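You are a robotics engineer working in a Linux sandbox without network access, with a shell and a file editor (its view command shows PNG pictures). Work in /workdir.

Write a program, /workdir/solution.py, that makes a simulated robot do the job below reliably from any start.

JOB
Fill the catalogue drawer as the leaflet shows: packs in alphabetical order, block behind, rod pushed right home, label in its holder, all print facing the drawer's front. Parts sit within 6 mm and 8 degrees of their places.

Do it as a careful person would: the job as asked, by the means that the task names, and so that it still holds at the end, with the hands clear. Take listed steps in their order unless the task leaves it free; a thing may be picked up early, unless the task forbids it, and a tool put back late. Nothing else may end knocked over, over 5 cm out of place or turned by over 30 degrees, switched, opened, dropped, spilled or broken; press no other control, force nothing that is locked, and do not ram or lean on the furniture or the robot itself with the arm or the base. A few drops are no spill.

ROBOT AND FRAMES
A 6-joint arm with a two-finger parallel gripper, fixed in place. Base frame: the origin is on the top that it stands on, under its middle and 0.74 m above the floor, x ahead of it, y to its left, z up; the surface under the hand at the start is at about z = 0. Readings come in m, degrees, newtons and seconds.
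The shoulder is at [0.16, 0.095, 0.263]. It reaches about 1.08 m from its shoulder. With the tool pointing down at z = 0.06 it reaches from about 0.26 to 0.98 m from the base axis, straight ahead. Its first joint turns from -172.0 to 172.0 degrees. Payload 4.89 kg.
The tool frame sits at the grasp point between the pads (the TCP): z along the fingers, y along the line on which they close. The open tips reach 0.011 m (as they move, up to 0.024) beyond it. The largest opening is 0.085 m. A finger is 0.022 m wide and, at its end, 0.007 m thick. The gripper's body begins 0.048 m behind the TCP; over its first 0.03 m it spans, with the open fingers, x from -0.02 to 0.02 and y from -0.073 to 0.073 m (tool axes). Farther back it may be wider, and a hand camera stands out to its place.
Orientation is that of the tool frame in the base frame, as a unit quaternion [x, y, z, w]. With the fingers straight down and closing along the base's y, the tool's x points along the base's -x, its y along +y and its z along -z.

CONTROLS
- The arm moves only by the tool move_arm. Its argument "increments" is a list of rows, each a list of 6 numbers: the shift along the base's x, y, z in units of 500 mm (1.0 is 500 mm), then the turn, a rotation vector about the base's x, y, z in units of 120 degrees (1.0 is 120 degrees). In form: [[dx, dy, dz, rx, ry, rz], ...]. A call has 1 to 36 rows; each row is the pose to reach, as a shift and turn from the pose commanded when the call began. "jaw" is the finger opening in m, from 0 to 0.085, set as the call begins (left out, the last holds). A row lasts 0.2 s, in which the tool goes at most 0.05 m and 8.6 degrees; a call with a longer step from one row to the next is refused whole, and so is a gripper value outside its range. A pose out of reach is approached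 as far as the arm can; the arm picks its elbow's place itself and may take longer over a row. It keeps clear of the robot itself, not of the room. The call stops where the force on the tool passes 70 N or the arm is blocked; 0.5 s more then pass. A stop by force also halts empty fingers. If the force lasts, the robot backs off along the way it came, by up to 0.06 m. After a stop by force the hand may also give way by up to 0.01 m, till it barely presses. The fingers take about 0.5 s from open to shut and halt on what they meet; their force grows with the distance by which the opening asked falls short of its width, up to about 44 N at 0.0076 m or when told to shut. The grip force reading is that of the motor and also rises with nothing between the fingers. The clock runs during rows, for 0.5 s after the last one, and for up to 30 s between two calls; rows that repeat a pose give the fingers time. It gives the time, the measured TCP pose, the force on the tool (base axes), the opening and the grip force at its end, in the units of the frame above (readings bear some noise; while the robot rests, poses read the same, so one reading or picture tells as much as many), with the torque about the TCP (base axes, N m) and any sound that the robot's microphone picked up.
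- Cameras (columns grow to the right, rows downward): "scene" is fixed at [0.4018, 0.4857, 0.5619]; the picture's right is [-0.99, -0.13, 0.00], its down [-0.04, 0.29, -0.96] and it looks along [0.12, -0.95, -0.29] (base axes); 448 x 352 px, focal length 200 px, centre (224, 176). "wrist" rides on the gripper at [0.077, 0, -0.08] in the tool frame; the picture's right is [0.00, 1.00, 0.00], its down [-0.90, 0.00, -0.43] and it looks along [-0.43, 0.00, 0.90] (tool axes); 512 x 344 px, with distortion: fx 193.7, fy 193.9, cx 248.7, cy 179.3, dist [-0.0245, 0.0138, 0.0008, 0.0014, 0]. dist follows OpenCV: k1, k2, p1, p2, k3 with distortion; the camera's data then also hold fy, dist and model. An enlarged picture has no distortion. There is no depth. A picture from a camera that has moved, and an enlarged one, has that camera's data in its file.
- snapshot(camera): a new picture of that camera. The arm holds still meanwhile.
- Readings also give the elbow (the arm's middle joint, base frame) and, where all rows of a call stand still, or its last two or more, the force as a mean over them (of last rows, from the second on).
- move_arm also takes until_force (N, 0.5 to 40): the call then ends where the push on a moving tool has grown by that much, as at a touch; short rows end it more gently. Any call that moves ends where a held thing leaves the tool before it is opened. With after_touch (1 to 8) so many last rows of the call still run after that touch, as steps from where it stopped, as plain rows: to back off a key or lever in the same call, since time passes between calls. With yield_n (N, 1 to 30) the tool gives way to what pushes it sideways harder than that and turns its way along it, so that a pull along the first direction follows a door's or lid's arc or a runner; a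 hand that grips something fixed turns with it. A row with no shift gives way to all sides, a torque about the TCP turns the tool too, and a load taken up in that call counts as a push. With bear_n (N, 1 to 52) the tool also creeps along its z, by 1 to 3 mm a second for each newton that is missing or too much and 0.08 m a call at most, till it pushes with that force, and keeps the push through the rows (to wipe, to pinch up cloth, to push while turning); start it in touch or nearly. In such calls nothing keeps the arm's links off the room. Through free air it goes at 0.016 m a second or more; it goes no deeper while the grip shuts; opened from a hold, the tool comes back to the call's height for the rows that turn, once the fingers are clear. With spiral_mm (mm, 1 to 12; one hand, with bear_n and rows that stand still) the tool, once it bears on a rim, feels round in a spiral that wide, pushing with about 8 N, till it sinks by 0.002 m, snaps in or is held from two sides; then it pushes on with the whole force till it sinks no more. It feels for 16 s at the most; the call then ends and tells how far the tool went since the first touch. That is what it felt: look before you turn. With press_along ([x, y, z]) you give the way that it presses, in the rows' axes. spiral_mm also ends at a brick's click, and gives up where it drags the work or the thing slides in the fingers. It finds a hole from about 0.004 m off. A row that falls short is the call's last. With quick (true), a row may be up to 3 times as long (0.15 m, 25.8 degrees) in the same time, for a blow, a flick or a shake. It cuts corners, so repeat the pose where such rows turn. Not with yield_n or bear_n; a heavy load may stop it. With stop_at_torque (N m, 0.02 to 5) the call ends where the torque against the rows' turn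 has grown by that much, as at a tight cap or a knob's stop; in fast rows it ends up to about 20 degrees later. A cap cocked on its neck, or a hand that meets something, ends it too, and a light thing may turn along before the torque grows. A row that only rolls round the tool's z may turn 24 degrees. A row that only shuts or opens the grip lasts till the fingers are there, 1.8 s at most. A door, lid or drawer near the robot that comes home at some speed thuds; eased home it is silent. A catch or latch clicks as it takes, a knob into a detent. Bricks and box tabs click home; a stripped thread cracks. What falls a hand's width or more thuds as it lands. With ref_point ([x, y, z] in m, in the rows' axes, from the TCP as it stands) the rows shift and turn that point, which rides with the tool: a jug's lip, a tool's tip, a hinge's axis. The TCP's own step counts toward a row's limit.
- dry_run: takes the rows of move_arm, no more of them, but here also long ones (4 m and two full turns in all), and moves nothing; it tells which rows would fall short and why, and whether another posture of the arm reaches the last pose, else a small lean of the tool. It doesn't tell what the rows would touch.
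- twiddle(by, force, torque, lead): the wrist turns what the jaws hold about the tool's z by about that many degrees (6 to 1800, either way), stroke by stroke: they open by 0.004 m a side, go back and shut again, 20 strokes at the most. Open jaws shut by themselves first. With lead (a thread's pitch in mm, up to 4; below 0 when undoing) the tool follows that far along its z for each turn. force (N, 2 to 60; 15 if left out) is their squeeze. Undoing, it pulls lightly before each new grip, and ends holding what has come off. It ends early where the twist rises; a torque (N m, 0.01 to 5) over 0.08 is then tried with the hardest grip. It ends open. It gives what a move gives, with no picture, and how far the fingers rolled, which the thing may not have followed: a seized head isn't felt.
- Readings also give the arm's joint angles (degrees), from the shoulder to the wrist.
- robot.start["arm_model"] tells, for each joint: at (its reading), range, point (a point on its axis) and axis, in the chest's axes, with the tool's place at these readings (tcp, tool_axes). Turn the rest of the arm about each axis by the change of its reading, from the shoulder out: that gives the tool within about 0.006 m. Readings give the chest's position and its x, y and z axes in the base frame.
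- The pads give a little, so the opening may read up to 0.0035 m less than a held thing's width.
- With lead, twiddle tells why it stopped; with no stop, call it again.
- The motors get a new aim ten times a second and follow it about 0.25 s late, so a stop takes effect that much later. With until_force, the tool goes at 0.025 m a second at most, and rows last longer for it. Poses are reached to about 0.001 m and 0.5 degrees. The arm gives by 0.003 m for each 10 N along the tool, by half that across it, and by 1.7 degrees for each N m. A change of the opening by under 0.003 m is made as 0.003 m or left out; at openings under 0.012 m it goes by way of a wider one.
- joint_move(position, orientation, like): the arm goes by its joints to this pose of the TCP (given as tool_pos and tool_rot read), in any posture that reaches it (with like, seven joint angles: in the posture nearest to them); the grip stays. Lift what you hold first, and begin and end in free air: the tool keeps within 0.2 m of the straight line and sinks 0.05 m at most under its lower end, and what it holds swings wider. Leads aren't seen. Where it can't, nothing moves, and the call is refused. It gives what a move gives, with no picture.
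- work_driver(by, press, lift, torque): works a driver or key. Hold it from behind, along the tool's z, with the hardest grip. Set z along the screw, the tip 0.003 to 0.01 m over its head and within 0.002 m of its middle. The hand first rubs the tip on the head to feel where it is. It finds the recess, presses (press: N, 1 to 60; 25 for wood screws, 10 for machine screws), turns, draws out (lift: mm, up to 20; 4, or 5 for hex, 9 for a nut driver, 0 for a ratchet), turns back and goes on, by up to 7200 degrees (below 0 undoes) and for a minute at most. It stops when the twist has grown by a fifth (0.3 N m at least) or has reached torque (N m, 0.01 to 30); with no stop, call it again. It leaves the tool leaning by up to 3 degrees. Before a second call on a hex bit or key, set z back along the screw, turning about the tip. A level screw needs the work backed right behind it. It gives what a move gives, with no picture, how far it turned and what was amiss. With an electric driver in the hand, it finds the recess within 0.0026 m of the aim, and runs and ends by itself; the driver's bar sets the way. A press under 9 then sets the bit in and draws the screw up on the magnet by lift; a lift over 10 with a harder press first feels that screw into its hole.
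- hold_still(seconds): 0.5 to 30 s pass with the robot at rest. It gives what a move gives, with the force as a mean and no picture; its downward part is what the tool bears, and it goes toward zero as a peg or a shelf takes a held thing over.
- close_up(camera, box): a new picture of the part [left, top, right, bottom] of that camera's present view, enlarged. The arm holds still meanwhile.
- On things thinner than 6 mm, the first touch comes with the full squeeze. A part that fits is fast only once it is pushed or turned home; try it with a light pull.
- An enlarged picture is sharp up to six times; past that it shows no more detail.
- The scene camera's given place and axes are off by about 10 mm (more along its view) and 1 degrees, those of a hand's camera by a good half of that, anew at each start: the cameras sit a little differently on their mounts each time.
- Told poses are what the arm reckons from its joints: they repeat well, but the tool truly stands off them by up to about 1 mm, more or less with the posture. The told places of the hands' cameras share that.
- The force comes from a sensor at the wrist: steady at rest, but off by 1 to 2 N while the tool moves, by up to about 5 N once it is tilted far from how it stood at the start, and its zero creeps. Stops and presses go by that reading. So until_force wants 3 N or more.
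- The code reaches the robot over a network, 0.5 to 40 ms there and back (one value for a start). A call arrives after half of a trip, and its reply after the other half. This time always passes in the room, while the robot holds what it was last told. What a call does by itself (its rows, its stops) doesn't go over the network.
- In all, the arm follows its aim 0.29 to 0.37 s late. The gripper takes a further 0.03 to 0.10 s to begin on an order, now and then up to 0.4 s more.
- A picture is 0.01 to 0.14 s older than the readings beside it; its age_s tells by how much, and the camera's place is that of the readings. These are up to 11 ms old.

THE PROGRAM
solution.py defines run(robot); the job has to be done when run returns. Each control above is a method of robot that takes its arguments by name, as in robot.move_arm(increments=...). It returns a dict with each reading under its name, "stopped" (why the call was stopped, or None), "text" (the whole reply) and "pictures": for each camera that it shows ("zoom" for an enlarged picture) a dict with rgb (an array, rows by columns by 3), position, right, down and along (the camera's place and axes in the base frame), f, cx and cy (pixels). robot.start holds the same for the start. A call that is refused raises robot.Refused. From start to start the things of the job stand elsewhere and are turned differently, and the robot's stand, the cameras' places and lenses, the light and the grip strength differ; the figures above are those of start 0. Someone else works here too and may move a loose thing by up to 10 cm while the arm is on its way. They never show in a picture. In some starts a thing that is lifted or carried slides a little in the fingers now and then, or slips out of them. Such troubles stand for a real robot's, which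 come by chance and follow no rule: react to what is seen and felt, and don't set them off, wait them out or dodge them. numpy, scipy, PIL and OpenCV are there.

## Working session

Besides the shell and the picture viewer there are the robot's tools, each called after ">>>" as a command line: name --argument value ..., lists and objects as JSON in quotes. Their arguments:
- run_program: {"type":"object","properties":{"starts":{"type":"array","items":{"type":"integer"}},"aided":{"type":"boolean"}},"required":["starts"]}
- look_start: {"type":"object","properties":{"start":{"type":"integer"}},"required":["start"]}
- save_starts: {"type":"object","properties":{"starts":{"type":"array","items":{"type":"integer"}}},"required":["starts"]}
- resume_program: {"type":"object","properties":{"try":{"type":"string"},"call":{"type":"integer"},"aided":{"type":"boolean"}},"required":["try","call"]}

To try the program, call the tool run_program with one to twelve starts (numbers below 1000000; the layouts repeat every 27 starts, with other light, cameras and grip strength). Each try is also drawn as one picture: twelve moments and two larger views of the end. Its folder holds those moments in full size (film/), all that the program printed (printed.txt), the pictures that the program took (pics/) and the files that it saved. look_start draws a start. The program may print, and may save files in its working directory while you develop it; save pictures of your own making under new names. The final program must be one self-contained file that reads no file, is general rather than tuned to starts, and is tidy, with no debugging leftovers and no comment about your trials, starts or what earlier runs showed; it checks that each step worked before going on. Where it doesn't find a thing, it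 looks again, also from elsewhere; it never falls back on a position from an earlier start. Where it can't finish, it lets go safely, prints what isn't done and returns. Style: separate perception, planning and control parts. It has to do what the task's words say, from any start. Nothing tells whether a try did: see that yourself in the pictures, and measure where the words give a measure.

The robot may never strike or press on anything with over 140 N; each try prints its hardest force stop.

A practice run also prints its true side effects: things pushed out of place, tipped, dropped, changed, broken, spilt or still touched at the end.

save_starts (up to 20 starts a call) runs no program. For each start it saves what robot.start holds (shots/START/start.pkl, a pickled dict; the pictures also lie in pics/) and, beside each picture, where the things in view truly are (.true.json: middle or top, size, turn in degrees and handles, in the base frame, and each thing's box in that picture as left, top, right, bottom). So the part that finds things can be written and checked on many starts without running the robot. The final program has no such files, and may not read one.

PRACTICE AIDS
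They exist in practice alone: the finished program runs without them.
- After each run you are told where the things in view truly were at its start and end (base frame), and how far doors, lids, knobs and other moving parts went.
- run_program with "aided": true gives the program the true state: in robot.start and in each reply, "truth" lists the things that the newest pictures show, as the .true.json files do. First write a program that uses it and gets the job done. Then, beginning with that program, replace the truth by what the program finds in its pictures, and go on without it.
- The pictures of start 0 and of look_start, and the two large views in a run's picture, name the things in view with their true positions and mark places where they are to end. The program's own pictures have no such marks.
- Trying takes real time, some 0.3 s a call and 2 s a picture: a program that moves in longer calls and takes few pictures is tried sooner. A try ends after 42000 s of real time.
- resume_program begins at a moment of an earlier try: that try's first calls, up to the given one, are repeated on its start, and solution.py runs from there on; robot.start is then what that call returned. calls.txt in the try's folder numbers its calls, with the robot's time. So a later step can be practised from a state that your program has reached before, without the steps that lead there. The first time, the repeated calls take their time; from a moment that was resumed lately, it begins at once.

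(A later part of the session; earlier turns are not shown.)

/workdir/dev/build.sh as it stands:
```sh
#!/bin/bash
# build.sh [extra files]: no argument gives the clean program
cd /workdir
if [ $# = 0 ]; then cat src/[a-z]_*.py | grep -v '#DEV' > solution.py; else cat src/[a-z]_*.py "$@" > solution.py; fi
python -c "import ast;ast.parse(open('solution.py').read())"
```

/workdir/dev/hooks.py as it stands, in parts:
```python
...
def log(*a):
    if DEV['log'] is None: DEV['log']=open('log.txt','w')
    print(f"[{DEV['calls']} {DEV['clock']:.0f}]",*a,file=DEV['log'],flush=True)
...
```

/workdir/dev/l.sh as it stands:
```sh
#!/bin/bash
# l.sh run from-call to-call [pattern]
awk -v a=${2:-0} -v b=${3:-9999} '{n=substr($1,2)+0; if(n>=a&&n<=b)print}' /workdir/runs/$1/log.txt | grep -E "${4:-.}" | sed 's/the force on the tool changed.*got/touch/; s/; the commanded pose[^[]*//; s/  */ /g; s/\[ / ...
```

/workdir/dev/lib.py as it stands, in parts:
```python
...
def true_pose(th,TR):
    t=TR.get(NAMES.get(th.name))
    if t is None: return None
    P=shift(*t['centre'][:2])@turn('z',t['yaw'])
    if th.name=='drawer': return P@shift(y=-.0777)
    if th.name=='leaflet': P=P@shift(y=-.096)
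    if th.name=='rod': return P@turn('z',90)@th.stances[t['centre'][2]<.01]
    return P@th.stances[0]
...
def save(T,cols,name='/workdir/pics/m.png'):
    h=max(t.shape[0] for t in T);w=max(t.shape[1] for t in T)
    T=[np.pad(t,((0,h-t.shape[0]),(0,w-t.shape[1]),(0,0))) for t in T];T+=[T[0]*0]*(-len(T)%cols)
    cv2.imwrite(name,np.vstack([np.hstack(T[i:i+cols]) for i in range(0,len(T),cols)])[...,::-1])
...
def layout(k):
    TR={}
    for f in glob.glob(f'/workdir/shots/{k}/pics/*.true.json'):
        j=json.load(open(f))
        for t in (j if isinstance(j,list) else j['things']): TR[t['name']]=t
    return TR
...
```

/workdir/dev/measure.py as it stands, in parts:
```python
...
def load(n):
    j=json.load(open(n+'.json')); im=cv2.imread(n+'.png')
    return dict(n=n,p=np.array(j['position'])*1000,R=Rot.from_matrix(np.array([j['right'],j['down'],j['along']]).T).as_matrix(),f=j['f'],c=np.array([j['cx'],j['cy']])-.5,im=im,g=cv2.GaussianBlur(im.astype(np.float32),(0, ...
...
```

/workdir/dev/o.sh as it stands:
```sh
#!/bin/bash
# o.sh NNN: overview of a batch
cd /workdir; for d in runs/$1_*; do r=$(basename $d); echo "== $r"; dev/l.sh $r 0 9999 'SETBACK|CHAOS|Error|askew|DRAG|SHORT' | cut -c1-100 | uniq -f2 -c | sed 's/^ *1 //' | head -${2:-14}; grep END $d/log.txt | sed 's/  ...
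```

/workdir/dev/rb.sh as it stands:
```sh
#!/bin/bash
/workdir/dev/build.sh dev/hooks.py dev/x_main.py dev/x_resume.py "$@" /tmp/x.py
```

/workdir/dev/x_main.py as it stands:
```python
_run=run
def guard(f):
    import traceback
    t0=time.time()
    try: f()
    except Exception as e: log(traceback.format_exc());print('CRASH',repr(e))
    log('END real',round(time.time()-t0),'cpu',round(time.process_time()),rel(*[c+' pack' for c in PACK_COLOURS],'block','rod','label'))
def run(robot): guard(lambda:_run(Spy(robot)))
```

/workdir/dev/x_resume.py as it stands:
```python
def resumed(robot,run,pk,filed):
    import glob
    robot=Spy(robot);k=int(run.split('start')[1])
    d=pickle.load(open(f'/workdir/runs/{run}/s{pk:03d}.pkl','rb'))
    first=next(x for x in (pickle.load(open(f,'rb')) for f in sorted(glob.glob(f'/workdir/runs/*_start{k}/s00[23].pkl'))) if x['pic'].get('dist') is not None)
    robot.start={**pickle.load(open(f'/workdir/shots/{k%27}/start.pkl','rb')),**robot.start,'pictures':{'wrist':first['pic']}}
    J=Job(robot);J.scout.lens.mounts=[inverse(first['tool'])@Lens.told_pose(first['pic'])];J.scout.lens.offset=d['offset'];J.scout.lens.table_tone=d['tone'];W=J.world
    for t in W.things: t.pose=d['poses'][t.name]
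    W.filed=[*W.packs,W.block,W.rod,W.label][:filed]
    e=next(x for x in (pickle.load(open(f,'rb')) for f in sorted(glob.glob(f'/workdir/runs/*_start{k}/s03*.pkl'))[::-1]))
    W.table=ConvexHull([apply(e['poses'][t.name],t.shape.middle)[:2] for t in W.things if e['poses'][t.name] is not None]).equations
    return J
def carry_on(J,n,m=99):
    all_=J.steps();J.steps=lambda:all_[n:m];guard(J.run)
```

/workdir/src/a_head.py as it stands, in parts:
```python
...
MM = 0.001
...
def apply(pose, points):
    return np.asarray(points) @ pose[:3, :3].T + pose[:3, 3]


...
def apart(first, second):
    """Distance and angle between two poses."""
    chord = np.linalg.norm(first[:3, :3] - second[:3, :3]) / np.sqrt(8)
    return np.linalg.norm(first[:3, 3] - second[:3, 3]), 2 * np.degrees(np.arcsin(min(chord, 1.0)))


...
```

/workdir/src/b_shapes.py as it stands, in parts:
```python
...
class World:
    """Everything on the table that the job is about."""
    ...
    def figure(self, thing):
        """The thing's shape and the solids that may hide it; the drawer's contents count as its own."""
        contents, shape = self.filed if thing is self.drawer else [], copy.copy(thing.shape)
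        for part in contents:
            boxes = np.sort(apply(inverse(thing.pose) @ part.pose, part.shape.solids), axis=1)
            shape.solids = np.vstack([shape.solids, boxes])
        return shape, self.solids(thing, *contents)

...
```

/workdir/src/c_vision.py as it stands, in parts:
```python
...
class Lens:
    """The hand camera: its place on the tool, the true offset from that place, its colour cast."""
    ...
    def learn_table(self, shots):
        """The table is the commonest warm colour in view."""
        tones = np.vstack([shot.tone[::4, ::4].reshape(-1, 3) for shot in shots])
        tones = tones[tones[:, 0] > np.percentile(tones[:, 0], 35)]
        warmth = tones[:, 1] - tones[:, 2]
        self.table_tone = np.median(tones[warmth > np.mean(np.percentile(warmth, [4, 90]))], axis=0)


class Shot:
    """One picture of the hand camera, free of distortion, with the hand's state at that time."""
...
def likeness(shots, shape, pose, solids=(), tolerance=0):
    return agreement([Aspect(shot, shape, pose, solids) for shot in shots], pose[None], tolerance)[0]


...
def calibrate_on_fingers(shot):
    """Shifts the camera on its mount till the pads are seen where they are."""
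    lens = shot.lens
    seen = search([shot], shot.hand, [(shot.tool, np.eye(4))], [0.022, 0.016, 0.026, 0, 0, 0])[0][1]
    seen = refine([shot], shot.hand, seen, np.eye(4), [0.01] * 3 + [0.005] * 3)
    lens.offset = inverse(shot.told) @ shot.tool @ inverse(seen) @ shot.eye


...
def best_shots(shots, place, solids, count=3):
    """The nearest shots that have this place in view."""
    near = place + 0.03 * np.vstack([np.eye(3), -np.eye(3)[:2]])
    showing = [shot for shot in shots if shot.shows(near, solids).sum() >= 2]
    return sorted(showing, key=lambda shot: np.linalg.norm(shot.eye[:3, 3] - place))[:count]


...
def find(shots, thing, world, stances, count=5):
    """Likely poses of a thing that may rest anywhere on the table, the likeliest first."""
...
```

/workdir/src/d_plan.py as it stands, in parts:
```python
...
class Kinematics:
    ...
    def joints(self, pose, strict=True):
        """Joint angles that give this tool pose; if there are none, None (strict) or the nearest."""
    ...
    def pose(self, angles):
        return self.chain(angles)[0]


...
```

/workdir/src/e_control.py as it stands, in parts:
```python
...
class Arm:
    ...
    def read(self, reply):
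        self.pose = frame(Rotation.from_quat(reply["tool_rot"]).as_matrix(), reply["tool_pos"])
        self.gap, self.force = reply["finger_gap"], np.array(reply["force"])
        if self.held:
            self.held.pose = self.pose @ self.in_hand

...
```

```bash
cd /workdir; dev/o.sh 045
```

```text
== 045_start106
[256 583] END real 865 cpu 63 R[0.6 32.8 52. ] R[1.4 57.2 52. ] R[0.9 81.8 52. ] R[0.9 105.7 52. ] R[0.1 129. 52. ] R[-0.5 153.7 54. ] y-180.0 t0 R[0.3 79.1 17. ] y0.0 t4 R[1.3 -1.4 81. ]
== 045_start108
      2 [231 521] SETBACK there is no room for the rod
[422 926] SHORT 0.0388 5.4 [-91.39 -26.61 83.43 107.68 69.18 -70.46] [-91.1, -28.6, 0.0, 82.2, 107.7
[422 926] SETBACK the arm fell short
[423 927] SHORT 0.6051 58.7 [-122.66 -49.63 152.96 112.75 71.36 -61.15] [-91.0, -28.6, 0.0, 82.2, 10
[423 927] SETBACK the arm fell short
[424 928] SHORT 0.6051 58.7 [-122.66 -49.63 152.96 112.75 71.36 -61.15] [-91.0, -28.6, 0.0, 82.2, 10
[424 928] SETBACK the arm fell short
[425 929] SHORT 0.6051 58.7 [-122.66 -49.63 152.96 112.75 71.36 -61.15] [-91.0, -28.6, 0.0, 82.2, 10
[425 929] SETBACK the arm fell short
[426 930] SHORT 0.6051 58.7 [-122.66 -49.63 152.96 112.75 71.36 -61.15] [-91.0, -28.6, 0.0, 82.2, 10
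[426 930] SETBACK the arm fell short
[427 931] SHORT 0.6051 58.7 [-122.66 -49.63 152.96 112.75 71.36 -61.15] [-91.0, -28.6, 0.0, 82.2, 10
[427 931] SETBACK the arm fell short
[428 932] SHORT 0.6051 58.7 [-122.66 -49.63 152.96 112.75 71.36 -61.15] [-91.0, -28.6, 0.0, 82.2, 10
[428 932] END real 1223 cpu 76 R[0.6 32.7 52. ] R[0.7 56.7 52. ] R[-0.1 80.7 52. ] R[1.1 104.8 52. ] R[0.1 131.7 52. ] R[-0.7 155.7 54. ] R[-0. 78.7 17. ] y0.0 t2 R[-9.1 -320.9 22. ] y-57.0 t0
== 045_start109
      4 [81 193] SETBACK the green pack met something on its way in
[114 259] SETBACK the blue pack slipped out of the fingers
[155 356] SETBACK the purple pack met something on its way in
      2 [191 436] SETBACK the rod slipped out of the fingers
[352 782] END real 1070 cpu 99 R[0.7 32.2 52. ] R[-1.1 55.6 52. ] R[1.3 79.5 52. ] R[0.9 105.8 52. ] R[0.3 130.2 52. ] R[0.7 154.4 54. ] R[0.1 78.7 17. ] y177.0 t106 R[-0.1 -2.1 81. ]
== 045_start110
[239 550] END real 818 cpu 67 R[-0.8 33.6 52. ] y-1.0 t0 R[0.2 58.3 52. ] y-1.0 t0 R[-0.3 82.7 52. ] y-1.0 t0 R[0.7 107.4 52. ] y-1.0 t0 R[0.9 132.6 52. ] R[0.4 157. 54. ] R[0.6 78.5 17. ] y-1.0 t1 R[0.4 -2.2 81. ] y-1.0 t0
== 045_start113
[15 15] SETBACK the arm finds no free way
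      5 [153 361] SETBACK the block met something on its way in
      2 [199 465] SETBACK the rod slipped out of the fingers
[382 885] END real 1155 cpu 127 R[-0.4 32.7 52. ] R[-0.1 56.7 52. ] R[-0.8 80.7 52. ] R[-0.4 107.8 52. ] R[-1.1 132.8 52. ] R[-0.9 156.9 54. ] y-180.0 t0 R[0.1 78.7 17. ] y-180.0 t161 R[-0.2 -2.4 81. ]
== 045_start116
[41 96] askew at [210. -200. 120.]
[176 406] askew at [530. -250. 120.]
[182 428] askew at [510. -230. 120.]
[204 480] SETBACK the rod slipped out of the fingers
[341 769] END real 1035 cpu 130 R[-0.4 30.7 52. ] R[-0.2 55.3 52. ] R[-0.9 80.4 52. ] R[1.1 104.1 52. ] R[-0.5 129.6 52. ] R[0.6 153.7 54. ] R[-0.9 78.2 17. ] y-1.0 t45 R[-1.5 -2.3 81. ] y-1.0 t0
== 045_start118
[95 219] SETBACK the blue pack cannot be reached
[116 300] askew at [-170. -20. 120.]
[122 351] SHORT 0.4885 52.5 [-99.61 -31.01 145.79 100.32 110.49 -158.7 ] [-102.6, -34.0, 0.0, 91.6, 
[122 351] SETBACK the arm fell short
[123 352] SHORT 0.1344 109.0 [-95.32 -23.05 96.19 92.59 83.67 -46.31] [-102.7, -34.1, 0.0, 91.6, 91.
[123 352] SETBACK the arm fell short
[124 358] SHORT 0.3679 40.7 [-70. 5. 88. 93. 90. -105.03] [-102.7, -34.1, 0.0, 91.6, 91.4, 88.2, -16
[124 358] SETBACK the arm fell short
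[125 364] SHORT 0.3679 40.7 [-70. 5. 88. 93. 90. -105.03] [-102.7, -34.1, 0.0, 91.6, 91.4, 88.2, -16
[125 364] SETBACK the arm fell short
[126 371] SHORT 0.3679 40.7 [-70. 5. 88. 93. 90. -105.03] [-102.7, -34.1, 0.0, 91.6, 91.4, 88.2, -16
[126 371] SETBACK the arm fell short
[127 378] SHORT 0.3679 40.7 [-70. 5. 88. 93. 90. -105.03] [-102.7, -34.1, 0.0, 91.6, 91.4, 88.2, -16
[127 378] SETBACK the arm fell short
[128 386] END real 636 cpu 188 R[-0.3 30.5 52. ] R[0.7 54.7 52. ] R[0.4 80.5 52. ] R[19.7 305.8 46. ] y-136.0 t0 R[322.8 325.8 46. ] y102.0 t0 R[151.2 272.8 48. ] y-169.0 t0 R[-311.7 -46.2 20. ] y-47.0 t0 R[-154.6 -252.2 22. ] y-164.0 t0
== 045_start120
[162 392] SETBACK the rod cannot be reached
[184 441] SETBACK row 5: the force on the tool passed its limit at 80 N (the readings are from after
[188 449] SETBACK the rod is not where it was
[356 828] END real 1082 cpu 95 R[1.4 31.8 52. ] R[-1.1 55.9 52. ] R[-0.4 79.6 52. ] R[-1. 104.2 52. ] R[-1.4 132.8 52. ] R[-2. 157.3 54. ] y-180.0 t0 R[-1.2 78.4 17. ] y1.0 t1 R[0. -2.3 81. ] y1.0 t0
```

```bash
cd /workdir; grep SHORT runs/045_start108/log.txt | head -2 | cut -c1-420; grep -E "STOP" runs/045_start108/log.txt | tail -3 | cut -c1-300; grep SHORT runs/045_start118/log.txt | head -1 | cut -c1-420; dev/l.sh 045_start108 405 423 | cut -c1-120; echo; dev/l.sh 045_start118 86 122 | cut -c1-130
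```

```text
[422 926] SHORT 0.0388 5.4 [-91.39 -26.61  83.43 107.68  69.18 -70.46] [-91.1, -28.6, 0.0, 82.2, 107.7, 67.1, -65.2] clock: 925.7|tool_pos: [0.2817, -0.3557, 0.8192]|tool_rot: [0.107, 0.871, -0.4, 0.265]|force: [-2.2, -0.2, 2.0]|moment: [0.26, -0.07, 0.12]|finger_gap: 0.0852|grasp_force: 0.0|joint angles: [-91.1, -28.6, 0.0, 82.2, 107.7, 67.1, -65.2]|elbow: [0.0709, 0.203, 0.6361]|out of reach, approached as far a
[423 927] SHORT 0.6051 58.7 [-122.66  -49.63  152.96  112.75   71.36  -61.15] [-91.0, -28.6, 0.0, 82.2, 107.7, 67.1, -65.1] clock: 926.7|tool_pos: [0.2818, -0.3555, 0.8194]|tool_rot: [0.108, 0.871, -0.4, 0.265]|force: [-2.2, -0.1, 1.9]|moment: [0.25, -0.06, 0.1]|finger_gap: 0.0852|grasp_force: 0.2|joint angles: [-91.0, -28.6, 0.0, 82.2, 107.7, 67.1, -65.1]|elbow: [0.0709, 0.203, 0.6361]|out of reach, approached as fa
[322 704] STOP stopped in row 5: the force on the tool changed by as much as was asked; the commanded pose now lies on the row's line, as far along as the tool got [-0.8, 0.0, -0.4] [0.3714, -0.3424, 0.0374] 0.0048
[329 718] STOP stopped in row 5: the force on the tool changed by as much as was asked; the commanded pose now lies on the row's line, as far along as the tool got [-0.6, -0.1, -0.3] [0.369, -0.3418, 0.037] 0.0048
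[342 745] STOP stopped in row 9: the force on the tool changed by as much as was asked; the commanded pose now lies on the row's line, as far along as the tool got [-1.1, -0.3, -1.2] [0.3699, -0.3392, 0.0387] 0.0048
[122 351] SHORT 0.4885 52.5 [ -99.61  -31.01  145.79  100.32  110.49 -158.7 ] [-102.6, -34.0, 0.0, 91.6, 91.4, 88.2, -160.0] clock: 351.1|tool_pos: [0.1298, -0.3341, 0.6801]|tool_rot: [-0.463, 0.837, -0.228, -0.181]|force: [-1.2, -0.1, -3.0]|moment: [-0.2, -0.11, 0.08]|finger_gap: 0.0851|grasp_force: 0.0|joint angles: [-102.6, -34.0, 0.0, 91.6, 91.4, 88.2, -160.0]|elbow: [0.119, 0.2311, 0.6152]|out of reach, approach
[405 881] accept drawer [0.52] [546.87 -336.05 48.85] -91.9 T[547. -336. 48.] y-92.0 t0
[409 900] pushed [1.88 -5.54 0.39] [-1.16 0.45 0.06 0.08 -0.06 -0.1 ]
[413 908] accept drawer [0.33] [549.45 -336.81 48.88] -91.7 T[549. -336. 48.] y-92.0 t0
[414 908] measure rod 0.54 [-0.04 0.17 -0.01 0. -0. -0.55] R[-0. 78.7 17. ] y0.0 t2
[416 911] accept drawer [0.53] [549.16 -336.32 48.87] -91.8 T[549. -336. 48.] y-92.0 t0
[417 911] measure red pack 0.75 [-0.69 2.03 -0.04 -0. -0. 0.01] R[0.6 32.7 52. ] y0.0 t0
[418 911] measure purple pack 0.69 [0.17 1.49 -0.01 -0. 0. -0.11] R[0.1 131.7 52. ] y0.0 t0
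[418 911] STEP insert_label cpu 74
[421 921] accept label [0.75] [150.64 -313. 22. ] -148.9 T[151. -313. 22.] y-149.0 t0
[422 926] SHORT 0.0388 5.4 [-91.39 -26.61 83.43 107.68 69.18 -70.46] [-91.1, -28.6, 0.0, 82.2, 107.7, 67.1, -65.2] clock
[422 926] SETBACK the arm fell short
[423 927] SHORT 0.6051 58.7 [-122.66 -49.63 152.96 112.75 71.36 -61.15] [-91.0, -28.6, 0.0, 82.2, 107.7, 67.1, -65.1] cl
[423 927] SETBACK the arm fell short

[86 198] hand green pack 0.75 [-0.14 -0.75 -0.74 -0.43 0.13 0.01] gap 0.0237 [185.72 567.77 168.29] nom [185.3 568.12 168.93] T[18
[94 219] accept drawer [0.6] [218.16 544.96 48.48] 54.3 T[218. 545. 48.] y54.0 t0
[95 219] measure green pack 0.74 [1.22 0.07 0.05 -0. 0. -0.03] R[0.4 80.5 52. ] y0.0 t0
[95 219] STEP (3,) cpu 48
[95 219] SETBACK the blue pack cannot be reached
[97 227] REJECT blue pack [0. 0.] [-179.66 -74.71 46. ] -34.9 T[45. 695. 46.] y-82.0 t0
[101 242] REJECT blue pack [0.18 0.18 0.14] [-143.58 49.19 46. ] 90.0 T[45. 695. 46.] y-82.0 t0
[104 251] REJECT blue pack [0.1 0.09 0.09] [-162.31 96.33 46. ] -76.9 T[45. 695. 46.] y-82.0 t0
[106 258] REJECT blue pack [0.13 0.1 0.1 ] [-159.61 -51.79 62.5 ] -156.0 [1. 0. 0.] T[45. 695. 46.] y-82.0 t0
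[108 263] REJECT blue pack [0.12 0.11 0.11] [-133.15 56.16 12. ] 91.1 [-0. -1. -0.] T[45. 695. 46.] y-82.0 t0
[116 300] askew at [-170. -20. 120.]
[116 300] REJECT3 blue pack [0.25 0.23 0.22] [-143.42 -79.63 157.07] 135.1 [0.79 -0. -0.61] T[45. 695. 46.] y-82.0 t0
[122 351] SHORT 0.4885 52.5 [-99.61 -31.01 145.79 100.32 110.49 -158.7 ] [-102.6, -34.0, 0.0, 91.6, 91.4, 88.2, -160.0] clock: 351
[122 351] SETBACK the arm fell short
```

View /workdir/runs/045_start108/film.png

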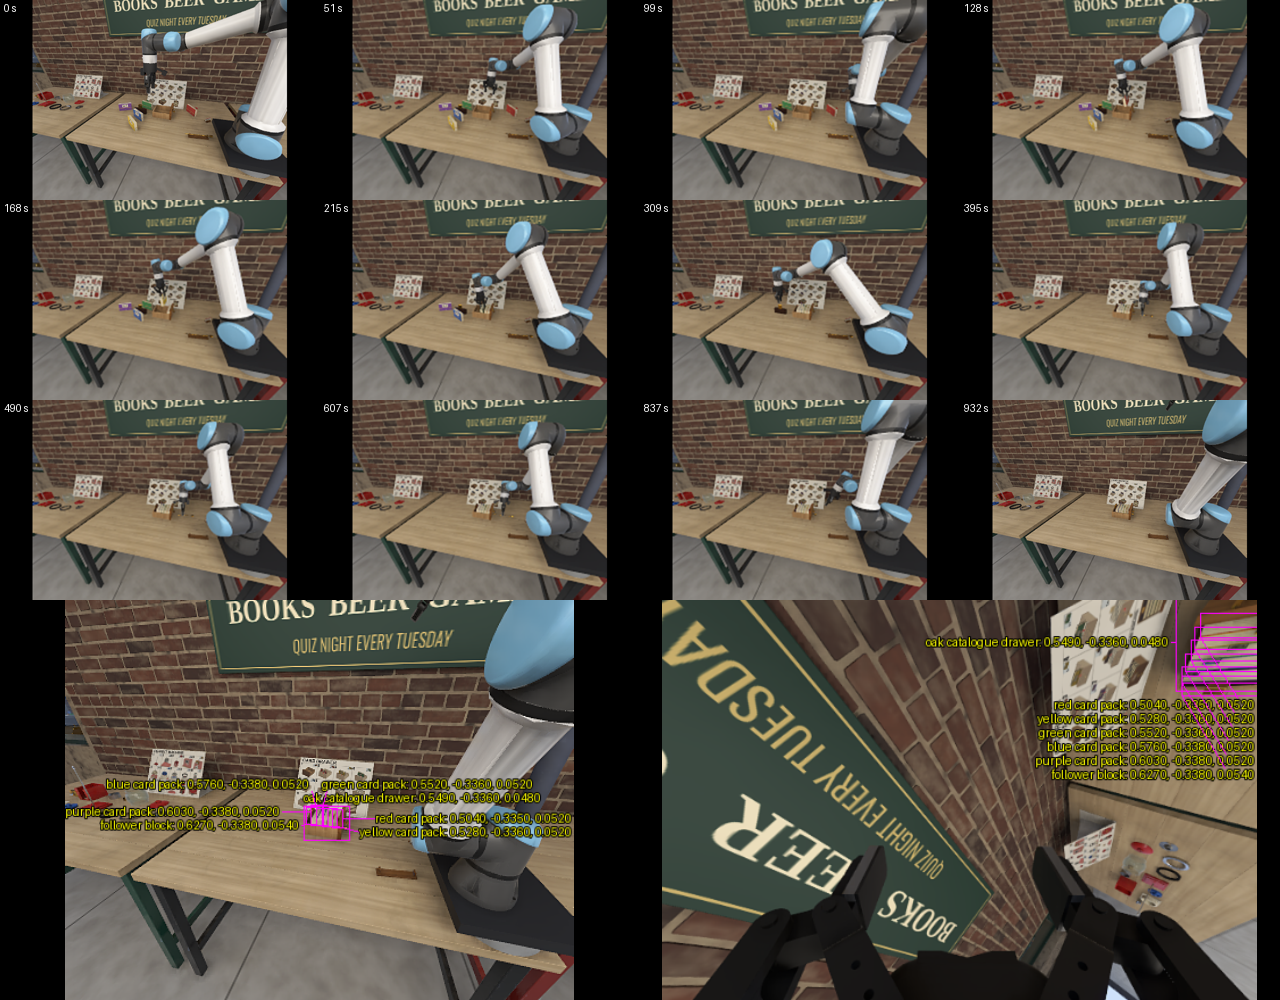

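```bash
cd /workdir && cat > /tmp/x.py <<'EOF'
def run(robot):
    print(robot.start['text'][-500:])
    J=resumed(robot,'045_start108',421,7);K=J.planner.kinematics;a=J.arm;q=K.joints(a.pose,False)
    def dry(P):
        b=a.aim[:3,:3].T
        return robot.dry_run(increments=[[*((P[:3,3]-a.aim[:3,3])/.5).tolist(),*(Rotation.from_matrix(P[:3,:3]@b).as_rotvec(degrees=True)/120).tolist()]])['text'].split('\n')[-3:]
    for i in range(4):
        for s in (-5,5):
            d=q.copy();d[i]+=s;print(i,s,K.pose(d)[:3,3],[t[:260] for t in dry(K.pose(d))])
EOF
dev/rb.sh
```

```text
(no output)
```

>>> resume_program --try "045_start108" --call 422 --aided true

```text
start 108: the program ran to its end; ended at 926 s after 8 calls; force stops 0; side effects: none; picture: runs/046_start108/film.png
truly, at the start (base frame, m): oak catalogue drawer middle [0.544, -0.336, 0.048], turned -92.0 degrees; red card pack middle [0.288, -0.414, 0.046], turned -53.0 degrees; yellow card pack middle [0.765, -0.104, 0.046], turned 139.0 degrees; green card pack middle [0.744, -0.415, 0.046], turned -21.0 degrees; blue card pack middle [0.766, -0.223, 0.046], turned 147.0 degrees; purple card pack middle [0.955, -0.332, 0.046], turned -156.0 degrees; follower block middle [0.779, -0.309, 0.048], turned 177.0 degrees; brass card rod middle [0.254, -0.103, 0.02], turned -85.0 degrees; drawer label middle [0.151, -0.313, 0.022], turned -149.0 degrees
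truly, at the end (base frame, m): oak catalogue drawer middle [0.549, -0.336, 0.048], turned -92.0 degrees; red card pack middle [0.504, -0.335, 0.052], turned -92.0 degrees; yellow card pack middle [0.528, -0.336, 0.052], turned -92.0 degrees; green card pack middle [0.552, -0.336, 0.052], turned -92.0 degrees; blue card pack middle [0.576, -0.338, 0.052], turned -92.0 degrees; purple card pack middle [0.603, -0.338, 0.052], turned -92.0 degrees; follower block middle [0.627, -0.338, 0.054], turned -92.0 degrees
7, 0.871, -0.4, 0.265]
force: [-2.2, -0.2, 2.0]
moment: [0.26, -0.07, 0.12]
finger_gap: 0.0852
grasp_force: 0.0
joint angles: [-91.1, -28.6, 0.0, 82.2, 107.7, 67.1, -65.2]
elbow: [0.0709, 0.2031, 0.636]
out of reach, approached as far as the arm can: row 20 (row 20: the arm would meet the robot's body; short by 0.025 m and 3.0 degrees)
joints allow a turn about the tool's z of: [240.0, -110.0]
chest position: [0.0001, 0.0001, 0.263]
chest axes: [[1.0, 0.0, 0.0], [0.0, 1.0, 0.0], [0.0, 0.0, 1.0]]
0 -5 [ 0.25 -0.37  0.82] ["would fall short: row 1 (row 1: the arm would meet the robot's body; short by 0.037 m and 5.0 degrees; no clear posture reaches the last pose from here; it does with the tool turned by [-13.0, 1.0, -8.0] degrees about the base axes)"]
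0 5 [ 0.31 -0.34  0.82] ['every row is in reach']
1 -5 [ 0.28 -0.31  0.85] ['every row is in reach']
1 5 [ 0.28 -0.4   0.79] ["would fall short: row 1 (row 1: the arm would meet the robot's body; short by 0.057 m and 6.0 degrees; no clear posture reaches the last pose from here; it does with the tool turned by [-13.0, 0.0, -8.0] degrees about the base axes)"]
2 -5 [ 0.28 -0.34  0.87] ['every row is in reach']
2 5 [ 0.28 -0.37  0.77] ["would fall short: row 1 (row 1: the arm would meet the robot's body; short by 0.051 m and 6.0 degrees; another posture of the arm reaches the last pose)"]
3 -5 [ 0.28 -0.35  0.8 ] ['every row is in reach']
3 5 [ 0.28 -0.36  0.84] ['every row is in reach']
```

```bash
cd /workdir && ls shots/1/pics shots/13/pics; python - <<'EOF'
import pickle
for k in (0,1,2,10,13):
    s=pickle.load(open(f'/workdir/shots/{k}/start.pkl','rb'));p=s['pictures']['scene'];print(k,p['position'],p['along'])
EOF
python - <<'EOF'
from PIL import Image
a=Image.open('/workdir/runs/045_start118/film.png');print(a.size);a.crop((0,300,1280,1000)).save('/tmp/m.png')
EOF
```

```text
shots/1/pics:
000_scene.json
000_scene.png
000_scene.true.json
000_wrist.json
000_wrist.png
000_wrist.true.json

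shots/13/pics:
000_scene.json
000_scene.png
000_scene.true.json
000_wrist.json
000_wrist.png
000_wrist.true.json
0 [0.4018 0.4857 0.5619] [ 0.1236 -0.948  -0.2931]
1 [0.3937 0.4978 0.7123] [-0.4182 -0.1448 -0.8967]
2 [ 0.2244 -0.4918  0.7145] [ 0.2911  0.5449 -0.7864]
10 [0.2189 0.6467 0.7115] [-0.0746 -0.2243 -0.9717]
13 [0.3962 0.5    0.7116] [-0.2501 -0.0015 -0.9682]
(1280, 1000)
```

View /tmp/m.png

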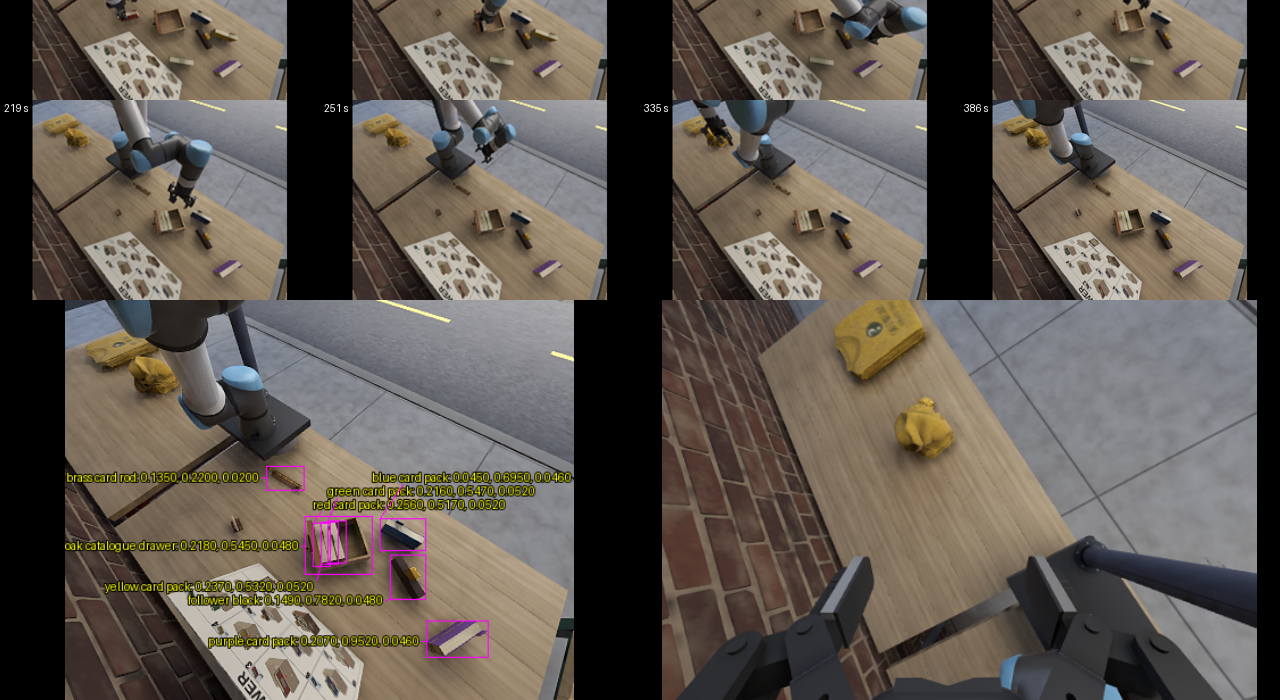

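```bash
cd /workdir && cat > dev/t_survey.py <<'EOF'
exec(open('/workdir/dev/lib.py').read())
import sys
for run in sys.argv[1:]:
    F=sorted(glob.glob(f'{run}/s0[01]*.pkl'))[:8];D=[pickle.load(open(f,'rb')) for f in F];k=int(run.split('start')[1])%27;TR=layout(k)
    for x in D:
        for t in x['truth'] or []: TR[t['name']]=t
    lens=Lens(D[0]['pic'],D[0]['tool']);S=[Shot(d['pic'],lens,d['tool'],d['gap']) for d in D];lens.learn_table(S[:7]);calibrate_on_fingers(S[7]);S=S[:7];W=World();out=[]
    for th in (W.drawer,W.leaflet,*W.packs,W.block):
        P=find(S,th,W,th.stances);sh,so=W.figure(th);th.pose=P[0] if P else None;T=true_pose(th,TR)
        if not P: out.append(th.name+' NONE');continue
        e=np.linalg.norm(apply(P[0]-T,sh.middle)) if T is not None else -1
        sc=[likeness(best_shots(S,apply(p,sh.middle),so),sh,p,so,2*MM) for p in P[:2]]
        out.append(f"{th.name[:3]} {sc[0]:.2f}/{sc[1] if len(sc)>1 else 0:.2f}"+(f" ERR {th.middle*1000}" if e>.03 else '')+(' turned' if T is not None and apart(P[0],T)[1]>20 and th is not W.block else ''))
    print(run[-8:],' '.join(out),flush=True)
EOF
(python dev/t_survey.py runs/045_start10* runs/045_start118 runs/044_start10[24] > /tmp/a.txt &  python dev/t_survey.py runs/045_start11[036] runs/045_start120 runs/044_start111 > /tmp/b.txt; wait); cat /tmp/a.txt /tmp/b.txt; dev/l.sh 045_start113 0 22 | cut -c1-130
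```

```text
start106 dra 0.55/0.09 lea 0.80/0.00 red 0.61/0.09 yel 0.45/0.13 gre 0.58/0.13 blu 0.61/0.14 pur 0.69/0.17 blo 0.60/0.33
start108 dra 0.56/0.18 lea 0.77/0.27 red 0.66/0.09 yel 0.62/0.41 gre 0.67/0.13 blu 0.57/0.14 pur 0.66/0.15 blo 0.58/0.09
start110 dra 0.59/0.16 lea 0.70/0.21 red 0.62/0.16 yel 0.54/0.00 gre 0.66/0.00 blu 0.53/0.15 pur 0.47/0.61 blo 0.49/0.18
start113 dra 0.56/0.16 lea 0.75/0.35 red 0.68/0.08 yel 0.62/0.47 gre 0.68/0.27 blu 0.68/0.15 pur 0.63/0.15 blo 0.60/0.31
start116 dra 0.56/0.16 lea 0.69/0.42 red 0.60/0.09 yel 0.39/0.32 gre 0.62/0.00 blu 0.45/0.13 pur 0.60/0.00 blo 0.48/0.17
start120 dra 0.59/0.25 lea 0.75/0.47 red 0.61/0.46 yel 0.59/0.10 gre 0.65/0.17 blu 0.58/0.35 pur 0.69/0.00 blo 0.54/0.19
start111 dra 0.50/0.18 lea 0.71/0.43 red 0.53/0.17 yel 0.47/0.15 gre 0.68/0.29 blu 0.49/0.14 pur 0.59/0.00 blo 0.44/0.18
[0 0] STEP survey cpu 0
[15 15] SETBACK the arm finds no free wayTraceback (most recent call last):
  File "/workdir/dev/t_survey.py", line 12, in <module>
    sc=[likeness(best_shots(S,apply(p,sh.middle),so),sh,p,so,2*MM) for p in P[:2]]
        ~~~~~~~~^^^^^^^^^^^^^^^^^^^^^^^^^^^^^^^^^^^^^^^^^^^^^^^^^^
  File "<string>", line 704, in likeness
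  File "<string>", line 697, in agreement
TypeError: cannot unpack non-iterable int object
```

```bash
cd /workdir && dev/l.sh 045_start109 70 100 | cut -c1-170; echo; dev/l.sh 045_start113 140 182 | cut -c1-170
```

```text
[70 162] measure yellow pack 0.72 [-0.65 0.28 -0.04 -0. -0. -0.64] R[-1.1 55.6 52. ] y0.0 t0
[70 162] STEP (2,) cpu 39
[72 166] accept green pack [0.61 0.5 ] [409.43 775.28 46. ] -77.6 T[409. 775. 46.] y-78.0 t0
[75 174] gripped green pack 0.0235 [-0.5 -0.7 0.5] [0.25 0.18 0.26 -0.16 -0.02 -0.14]
[78 181] accept drawer [0.56] [292.95 510.84 48.26] 8.3 T[293. 511. 48.] y8.0 t0
[79 181] hand green pack 0.65 [-0.46 0.1 -0.4 -0.07 0.38 -0.1 ] gap 0.0235 [286.96 550.12 168.13] nom [287.13 550.08 168.55] T[287. 550. 169.] y8.0 t12
[80 189] STOP row 30: touch [-0.7, -0.9, 2.6] [0.2864, 0.5562, 0.1] 0.0235
[81 193] SETBACK the green pack met something on its way in
[83 194] accept drawer [0.53] [293.06 510.79 48.07] 8.2 T[293. 511. 48.] y8.0 t0
[84 194] hand green pack 0.67 [-5.7 -0.06 -3.44 -0.27 4.39 -0.76] gap 0.0235 [285.7 549.51 163.03] nom [287.73 550.43 166.57] T[288. 549. 161.] y8.0 t12
[85 200] STOP row 19: touch [0.5, -0.5, -2.2] [0.2855, 0.5577, 0.1475] 0.0235
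[86 203] SETBACK the green pack met something on its way in
[88 204] accept drawer [0.55] [293.08 510.73 48.21] 8.3 T[293. 511. 48.] y8.0 t0
[89 204] hand green pack 0.68 [-5.69 -0.04 -2.93 -0.33 4.44 -0.72] gap 0.0235 [287.51 550.66 169.07] nom [289.3 551.42 172.27] T[290. 550. 167.] y10.0 t13
[90 211] STOP row 20: touch [0.6, -0.6, -2.2] [0.2847, 0.5577, 0.1471] 0.0235
[91 213] SETBACK the green pack met something on its way in
[93 215] accept drawer [0.54] [293.12 510.88 48.12] 8.2 T[293. 511. 48.] y8.0 t0
[94 215] hand green pack 0.62 [-5.94 -0.03 -2.93 -0.51 4.42 -0.78] gap 0.0235 [286.93 550.56 168.52] nom [289. 551.22 171.77] T[290. 550. 166.] y10.0 t13
[95 221] STOP row 20: touch [0.2, -0.7, -1.5] [0.2858, 0.5575, 0.1466] 0.0235
[96 224] SETBACK the green pack met something on its way in
[98 225] accept drawer [0.56] [292.78 510.78 48.13] 8.3 T[293. 511. 48.] y8.0 t0
[99 225] hand green pack 0.57 [2.09 -0.71 -6.36 -0.38 -1.83 -0.26] gap 0.0235 [290.45 550.25 165.67] nom [289.14 551.72 171.78] T[291. 551. 166.] y10.0 t13

[141 336] accept drawer [0.67] [331.46 430.88 48.39] 91.8 T[331. 431. 48.] y92.0 t0
[142 336] measure purple pack 0.72 [-0.06 -0.04 0.01 -0. 0. 0.03] R[-0.1 130.7 52. ] y0.0 t0
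[142 336] STEP (5,) cpu 81
[144 339] accept block [0.55] [323.73 611.44 47.81] 97.4 T[323. 611. 48.] y-83.0 t0
[147 346] gripped block 0.0179 [-0.3 -1. -1. ] [-0.14 -0.19 0.22 -0.01 0. -0.02]
[150 351] accept drawer [0.64] [331.08 430.73 48.43] 91.9 T[331. 431. 48.] y92.0 t0
[151 351] hand block 0.55 [-0.28 -1.81 0.62 -1.87 0.33 -0.01] gap 0.0179 [240.27 428.68 169.28] nom [240.02 428.68 168.69] T[240. 429. 169.] y-88.0 t0
[152 358] STOP row 26: touch [0.4, -0.3, -2.6] [0.2547, 0.4283, 0.1634] 0.0179
[153 361] SETBACK the block met something on its way in
[155 362] accept drawer [0.66] [331.18 430.75 48.49] 91.9 T[331. 431. 48.] y92.0 t0
[156 362] hand block 0.56 [-0.79 -1.63 0.8 -2.01 0.6 -0.06] gap 0.0179 [239.79 428.07 168.89] nom [239.81 428.36 168.12] T[239. 428. 168.] y-88.0 t2
[157 370] STOP row 26: touch [0.1, -0.6, -3.1] [0.2553, 0.428, 0.1627] 0.0179
[158 372] SETBACK the block met something on its way in
[160 373] accept drawer [0.66] [331.12 430.74 48.52] 91.9 T[331. 431. 48.] y92.0 t0
[161 373] hand block 0.57 [-1.2 -1.69 0.7 -2.03 0.86 -0.09] gap 0.0179 [240.04 427.87 168.98] nom [240.01 428.36 168.32] T[240. 428. 169.] y-88.0 t2
[162 380] STOP row 26: touch [0.0, -0.2, -2.6] [0.2555, 0.4285, 0.1626] 0.0179
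[163 383] SETBACK the block met something on its way in
[165 384] accept drawer [0.65] [331.12 430.34 48.59] 91.9 T[331. 431. 48.] y92.0 t0
[166 384] hand block 0.59 [-2.09 -1.59 1.02 -2. 1.33 -0. ] gap 0.0179 [240.08 427.85 168.99] nom [240.1 428.85 168.03] T[240. 428. 169.] y-88.0 t2
[167 392] STOP row 26: touch [-0.3, -0.5, -2.1] [0.255, 0.4281, 0.1629] 0.0179
[168 394] SETBACK the block met something on its way in
[170 395] accept drawer [0.71] [331.38 430.58 48.6 ] 91.8 T[331. 431. 48.] y92.0 t0
[171 395] hand block 0.56 [-2.5 -1.4 1.09 -1.86 1.58 -0.06] gap 0.0179 [239.91 427.03 168.86] nom [239.99 428.24 167.84] T[239. 427. 168.] y-88.0 t2
[172 403] STOP row 26: touch [0.0, -0.5, -2.1] [0.2553, 0.4283, 0.1623] 0.0179
[173 405] SETBACK the block met something on its way in
[175 407] accept drawer [0.71] [331.45 430.54 48.61] 91.9 T[331. 431. 48.] y92.0 t0
[176 407] hand block 0.59 [-2.64 -1.14 1.66 -1.73 1.63 -0.02] gap 0.0179 [240.49 427.21 169.33] nom [240.69 428.54 167.74] T[240. 427. 169.] y-88.0 t3
[182 423] accept drawer [0.58] [331.3 430.85 48.54] 91.9 T[331. 431. 48.] y92.0 t0
```

```bash
cd /workdir && cat > /tmp/h.py <<'EOF'
import re,glob,numpy as np
np.set_printoptions(precision=1,suppress=True)
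N=0
for f in sorted(glob.glob('/workdir/runs/0[234]*/log.txt')):
    for m in re.finditer(r'\[(\d+) \d+\] hand (.*?) (\S+) \[(.*?)\] gap \S+ \[(.*?)\] nom \[(.*?)\] T\[(.*?)\] y(\S+) t(\d+)',open(f).read()):
        v=[np.array(m[i].split(),float) for i in (4,5,6,7)];N+=1
        if np.abs(v[1]-v[3]).max()>2 or np.abs(v[2]-v[3]).max()>2.5 or np.abs(v[0][3:]).max()>1.3: print(f.split('/')[3],m[1],m[2][:4],m[3],v[0],'est-T',v[1]-v[3],'T-nom',v[3]-v[2],'t',m[9])
print(N)
EOF
python /tmp/h.py | sed 's/  */ /g; s/\[ /[/g; s/_start/_/' | tail -60
```

```text
021_3 113 purp 0.45 [0.5 0. -2.4 0.3 0. 0. ] est-T [1.5 -3.4 -0. ] T-nom [-0.8 2.9 -2.2] t 5
021_7 60 yell 0.71 [0.5 -0. -5.1 -0. -0.2 -0.1] est-T [0.4 -0.2 -0.6] T-nom [0.7 0.1 -4.4] t 12
022_0 119 purp 0.6 [-0.5 -0.2 -5.3 -0.2 0.2 0.1] est-T [-0.6 1.1 -1.1] T-nom [-0.5 -0.7 -4.1] t 12
022_0 136 bloc 0.57 [-0.9 0. -6.7 -0.3 1.2 0.1] est-T [0.8 -0.2 -1.9] T-nom [-0.5 0. -4.8] t 0
022_0 155 rod 0.44 [1.9 0.6 -0.8 0. 1.7 0.6] est-T [0.5 0.7 -2.1] T-nom [1.5 -0.2 1.3] t 1
022_0 189 rod 0.44 [3.5 -0.1 -0.2 0. 0.4 -0.1] est-T [2.7 0.6 -2. ] T-nom [0.8 -0.8 1.9] t 4
022_0 227 rod 0.38 [1.6 0.1 -0.6 0. -0.2 -0.3] est-T [0.6 0.7 -2.4] T-nom [1. -0.6 1.8] t 3
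022_0 266 rod 0.42 [4.6 -0.1 0.8 0.1 -1.6 -0.9] est-T [3.5 0.8 -1.5] T-nom [1.1 -1. 2.2] t 4
022_0 307 rod 0.33 [-0.6 -0.4 -0.3 0.1 -3.1 -1.5] est-T [-1. 0.9 -1.9] T-nom [0.4 -1.4 1.6] t 3
022_0 345 rod 0.44 [2.3 -0.4 0.9 0.1 -2.4 -1.3] est-T [2.1 0.9 -1. ] T-nom [0.3 -1.3 1.8] t 1
022_0 387 rod 0.4 [0.9 -0.1 0.3 0.1 -2.6 -1.3] est-T [0.9 0.9 -1.5] T-nom [0.1 -1. 1.8] t 2
022_0 419 rod 0.37 [2.4 -0. 0.4 0.1 -2. -1.1] est-T [2.2 0.6 -2.1] T-nom [0.2 -0.6 2.3] t 1
022_1 61 yell 0.71 [-0.9 -0.6 -5.5 -0.1 0. -0.2] est-T [0.3 -0.4 0.9] T-nom [-0.9 -1.4 -6.1] t 12
022_1 124 purp 0.65 [0.2 0.2 -3.2 -0.3 0.3 -0.2] est-T [0.8 0.5 0.9] T-nom [-0.3 -0.6 -4.1] t 12
022_1 141 bloc 0.6 [1. 0.1 2.6 -0. -0.2 -0. ] est-T [0.6 -0.1 2.5] T-nom [0.2 0.3 0.1] t 1
022_11 114 blue 0.58 [-1.2 -0.8 -7.1 -1. 0.2 0.1] est-T [-1.4 -0. -0. ] T-nom [0.1 -1.2 -6.9] t 12
022_11 284 labe 0.29 [-3.9 0.8 -0.2 0.3 1.9 -1.1] est-T [-3.9 0.6 0.3] T-nom [0.4 -0.1 -0.5] t 0
022_11 309 labe 0.29 [-1.4 0.9 -0.1 0.3 1.6 -1. ] est-T [-1. 0.7 -0.7] T-nom [-0. 0. 0.6] t 2
022_11 340 labe 0.33 [-4.1 0.7 1.3 0.2 -0. -1.1] est-T [-4.6 0.4 1. ] T-nom [0.4 -0. 0.2] t 2
022_11 368 labe 0.34 [-8.1 0.8 0.5 0.2 1.8 -1. ] est-T [-8.4 0.2 0.4] T-nom [0.8 -0.1 0.1] t 1
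022_11 399 labe 0.25 [-10.1 0.2 -1.4 0.4 2.2 -0.9] est-T [-9.9 -0.1 1. ] T-nom [0.5 -0.7 -2.8] t 3
022_11 437 labe 0.25 [-12.6 1.6 -3.1 0.3 3.6 -1.3] est-T [-12.1 0.3 2. ] T-nom [0.6 0.1 -5.6] t 3
022_11 467 labe 0.34 [-10.7 1.1 -3.8 0.4 5.3 -0.7] est-T [-9.5 -0.1 2. ] T-nom [0.5 0.3 -6.5] t 5
022_9 145 bloc 0.64 [-1.2 1.1 -4.6 -0.2 1.3 -0.3] est-T [1. 1.5 0.7] T-nom [0.3 -1.5 -5.3] t 1
022_9 174 rod 0.43 [0.1 -0.8 -0.8 0. 0.8 -0.3] est-T [2. -0.2 -1.4] T-nom [-1.9 -0.6 0.7] t 1
022_9 210 rod 0.44 [-0.8 -0.4 -1.4 0. 1.5 -0.3] est-T [1.1 -0.4 -1.4] T-nom [-1.7 -0.1 0. ] t 1
023_0 175 rod 0.37 [0.7 0.1 -0.4 0. -2.1 -1.2] est-T [-0.3 0.6 -2. ] T-nom [1. -0.5 1.6] t 4
023_11 43 red 0.77 [-0.9 -0.3 -5.1 -0.3 0. 0.2] est-T [-0. 0. -0.9] T-nom [-1. -0.8 -4. ] t 12
023_11 173 rod 0.41 [0.7 0.1 -1.1 -0. 1.5 0.5] est-T [-0.1 0.3 -1.6] T-nom [-0.2 0.3 0.5] t 1
023_22 56 red 0.59 [-1. 2. -5.5 1.6 0.8 -0.1] est-T [1.2 0.9 -0.8] T-nom [-1.5 -0.5 -4.7] t 12
024_13 75 red 0.62 [-2.3 -0.2 -8.8 -0.1 1.1 -0.1] est-T [-0.8 0.6 -1.3] T-nom [1.2 1.8 -7.3] t 12
024_13 102 yell 0.56 [0.2 -0.3 -6.6 -0.2 -0.3 -0.2] est-T [0.1 0.4 -0.8] T-nom [-0.8 1. -5.7] t 12
024_13 139 blue 0.65 [0.2 -0.1 -4. -0.3 -0.1 -0.1] est-T [-0.4 0.6 -1.1] T-nom [-0.1 0.1 -2.8] t 12
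024_22 105 gree 0.05 [3.4 -6.2 -1.4 0.9 0.9 -8.3] est-T [1.4 7.8 -2.1] T-nom [0.1 -0.9 -2. ] t 90
024_9 83 yell 0.65 [-0.4 -0.7 -7.3 -0.5 0.5 0. ] est-T [-0.2 0.5 -0.8] T-nom [-1.6 -0.3 -6.4] t 12
036_14 131 red 0.49 [7.9 -0.4 1.9 0.6 -5. -0.4] est-T [-6.4 18.5 3.4] T-nom [5.1 -17. 0.6] t 90
036_6 229 rod 0.52 [-0. -0.7 -5. -0.2 3.2 -0.3] est-T [-0.6 -1.5 -6. ] T-nom [0.6 0.7 1. ] t 2
036_6 279 rod 0.51 [1.1 0.4 -0.6 0. 1.3 -0.1] est-T [1.1 -0.9 -0.4] T-nom [-0.2 0.3 -0.2] t 1
044_102 125 purp 0.7 [-0.8 0.3 -1. 0.1 0. -0.2] est-T [-2. 0.1 -0.7] T-nom [1.4 0.4 -0.4] t 12
044_102 142 bloc 0.64 [-1.1 -0.6 -5.9 -0. 0.5 -0.3] est-T [-1.7 -0.3 -0.7] T-nom [0.8 0.1 -5.2] t 1
044_102 163 rod 0.45 [1.5 0.3 -1.2 -0. -2.1 -0.2] est-T [0. 2. -0.2] T-nom [0.5 -0.5 -1. ] t 4
044_104 62 yell 0.57 [0.7 -0.2 -5.3 -0.1 -0.1 0. ] est-T [-0.4 0.2 -0.8] T-nom [0.9 -1.5 -4.4] t 12
044_111 179 rod 0.42 [1.9 0.2 -1.2 -0. 1.5 0.2] est-T [-1.9 0.8 -1.3] T-nom [0.1 -0.2 0.1] t 0
045_108 156 rod 0.42 [-4.4 0.4 -1.4 0. -1.1 -0.4] est-T [-4.6 1.2 -1.9] T-nom [0.2 -0.7 0.5] t 0
045_108 238 rod 0.47 [-3.5 0.7 -1.5 0. -0.4 -0.2] est-T [-4.2 0.9 -1.6] T-nom [0.8 -0.1 0.2] t 1
045_109 43 red 0.61 [-1.2 -0.8 -7.8 -0.5 0.3 -0.1] est-T [0.5 -0.5 -0.9] T-nom [-1.1 -1.6 -6.6] t 12
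045_109 84 gree 0.67 [-5.7 -0.1 -3.4 -0.3 4.4 -0.8] est-T [-2.3 0.5 2. ] T-nom [0.3 -1.4 -5.6] t 12
045_109 89 gree 0.68 [-5.7 -0. -2.9 -0.3 4.4 -0.7] est-T [-2.5 0.7 2.1] T-nom [0.7 -1.4 -5.3] t 13
045_109 94 gree 0.62 [-5.9 -0. -2.9 -0.5 4.4 -0.8] est-T [-3.1 0.6 2.5] T-nom [1. -1.2 -5.8] t 13
045_109 99 gree 0.57 [2.1 -0.7 -6.4 -0.4 -1.8 -0.3] est-T [-0.6 -0.8 -0.3] T-nom [1.9 -0.7 -5.8] t 13
045_109 158 purp 0.62 [-0.2 0.1 -6.9 -0.1 0. -0.1] est-T [-0.8 -0.4 -0.7] T-nom [0.8 -1. -6.1] t 12
045_109 216 rod 0.57 [-0.2 -0.8 -2.4 0.2 -0.2 0.3] est-T [0.7 -0.4 -2. ] T-nom [-0.1 -0.2 -0.4] t 108
045_113 151 bloc 0.55 [-0.3 -1.8 0.6 -1.9 0.3 -0. ] est-T [0.3 -0.3 0.3] T-nom [-0. 0.3 0.3] t 0
045_113 156 bloc 0.56 [-0.8 -1.6 0.8 -2. 0.6 -0.1] est-T [0.8 0.1 0.9] T-nom [-0.8 -0.4 -0.1] t 2
045_113 161 bloc 0.57 [-1.2 -1.7 0.7 -2. 0.9 -0.1] est-T [0. -0.1 -0. ] T-nom [-0. -0.4 0.7] t 2
045_113 166 bloc 0.59 [-2.1 -1.6 1. -2. 1.3 -0. ] est-T [0.1 -0.1 -0. ] T-nom [-0.1 -0.9 1. ] t 2
045_113 171 bloc 0.56 [-2.5 -1.4 1.1 -1.9 1.6 -0.1] est-T [0.9 0. 0.9] T-nom [-1. -1.2 0.2] t 2
045_113 176 bloc 0.59 [-2.6 -1.1 1.7 -1.7 1.6 -0. ] est-T [0.5 0.2 0.3] T-nom [-0.7 -1.5 1.3] t 3
045_120 181 rod 0.14 [-2.4 -0. 1.9 -0.5 -1.1 -0.3] est-T [-4.6 -11.3 33.6] T-nom [3.7 9.1 -31.6] t 40
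224
```

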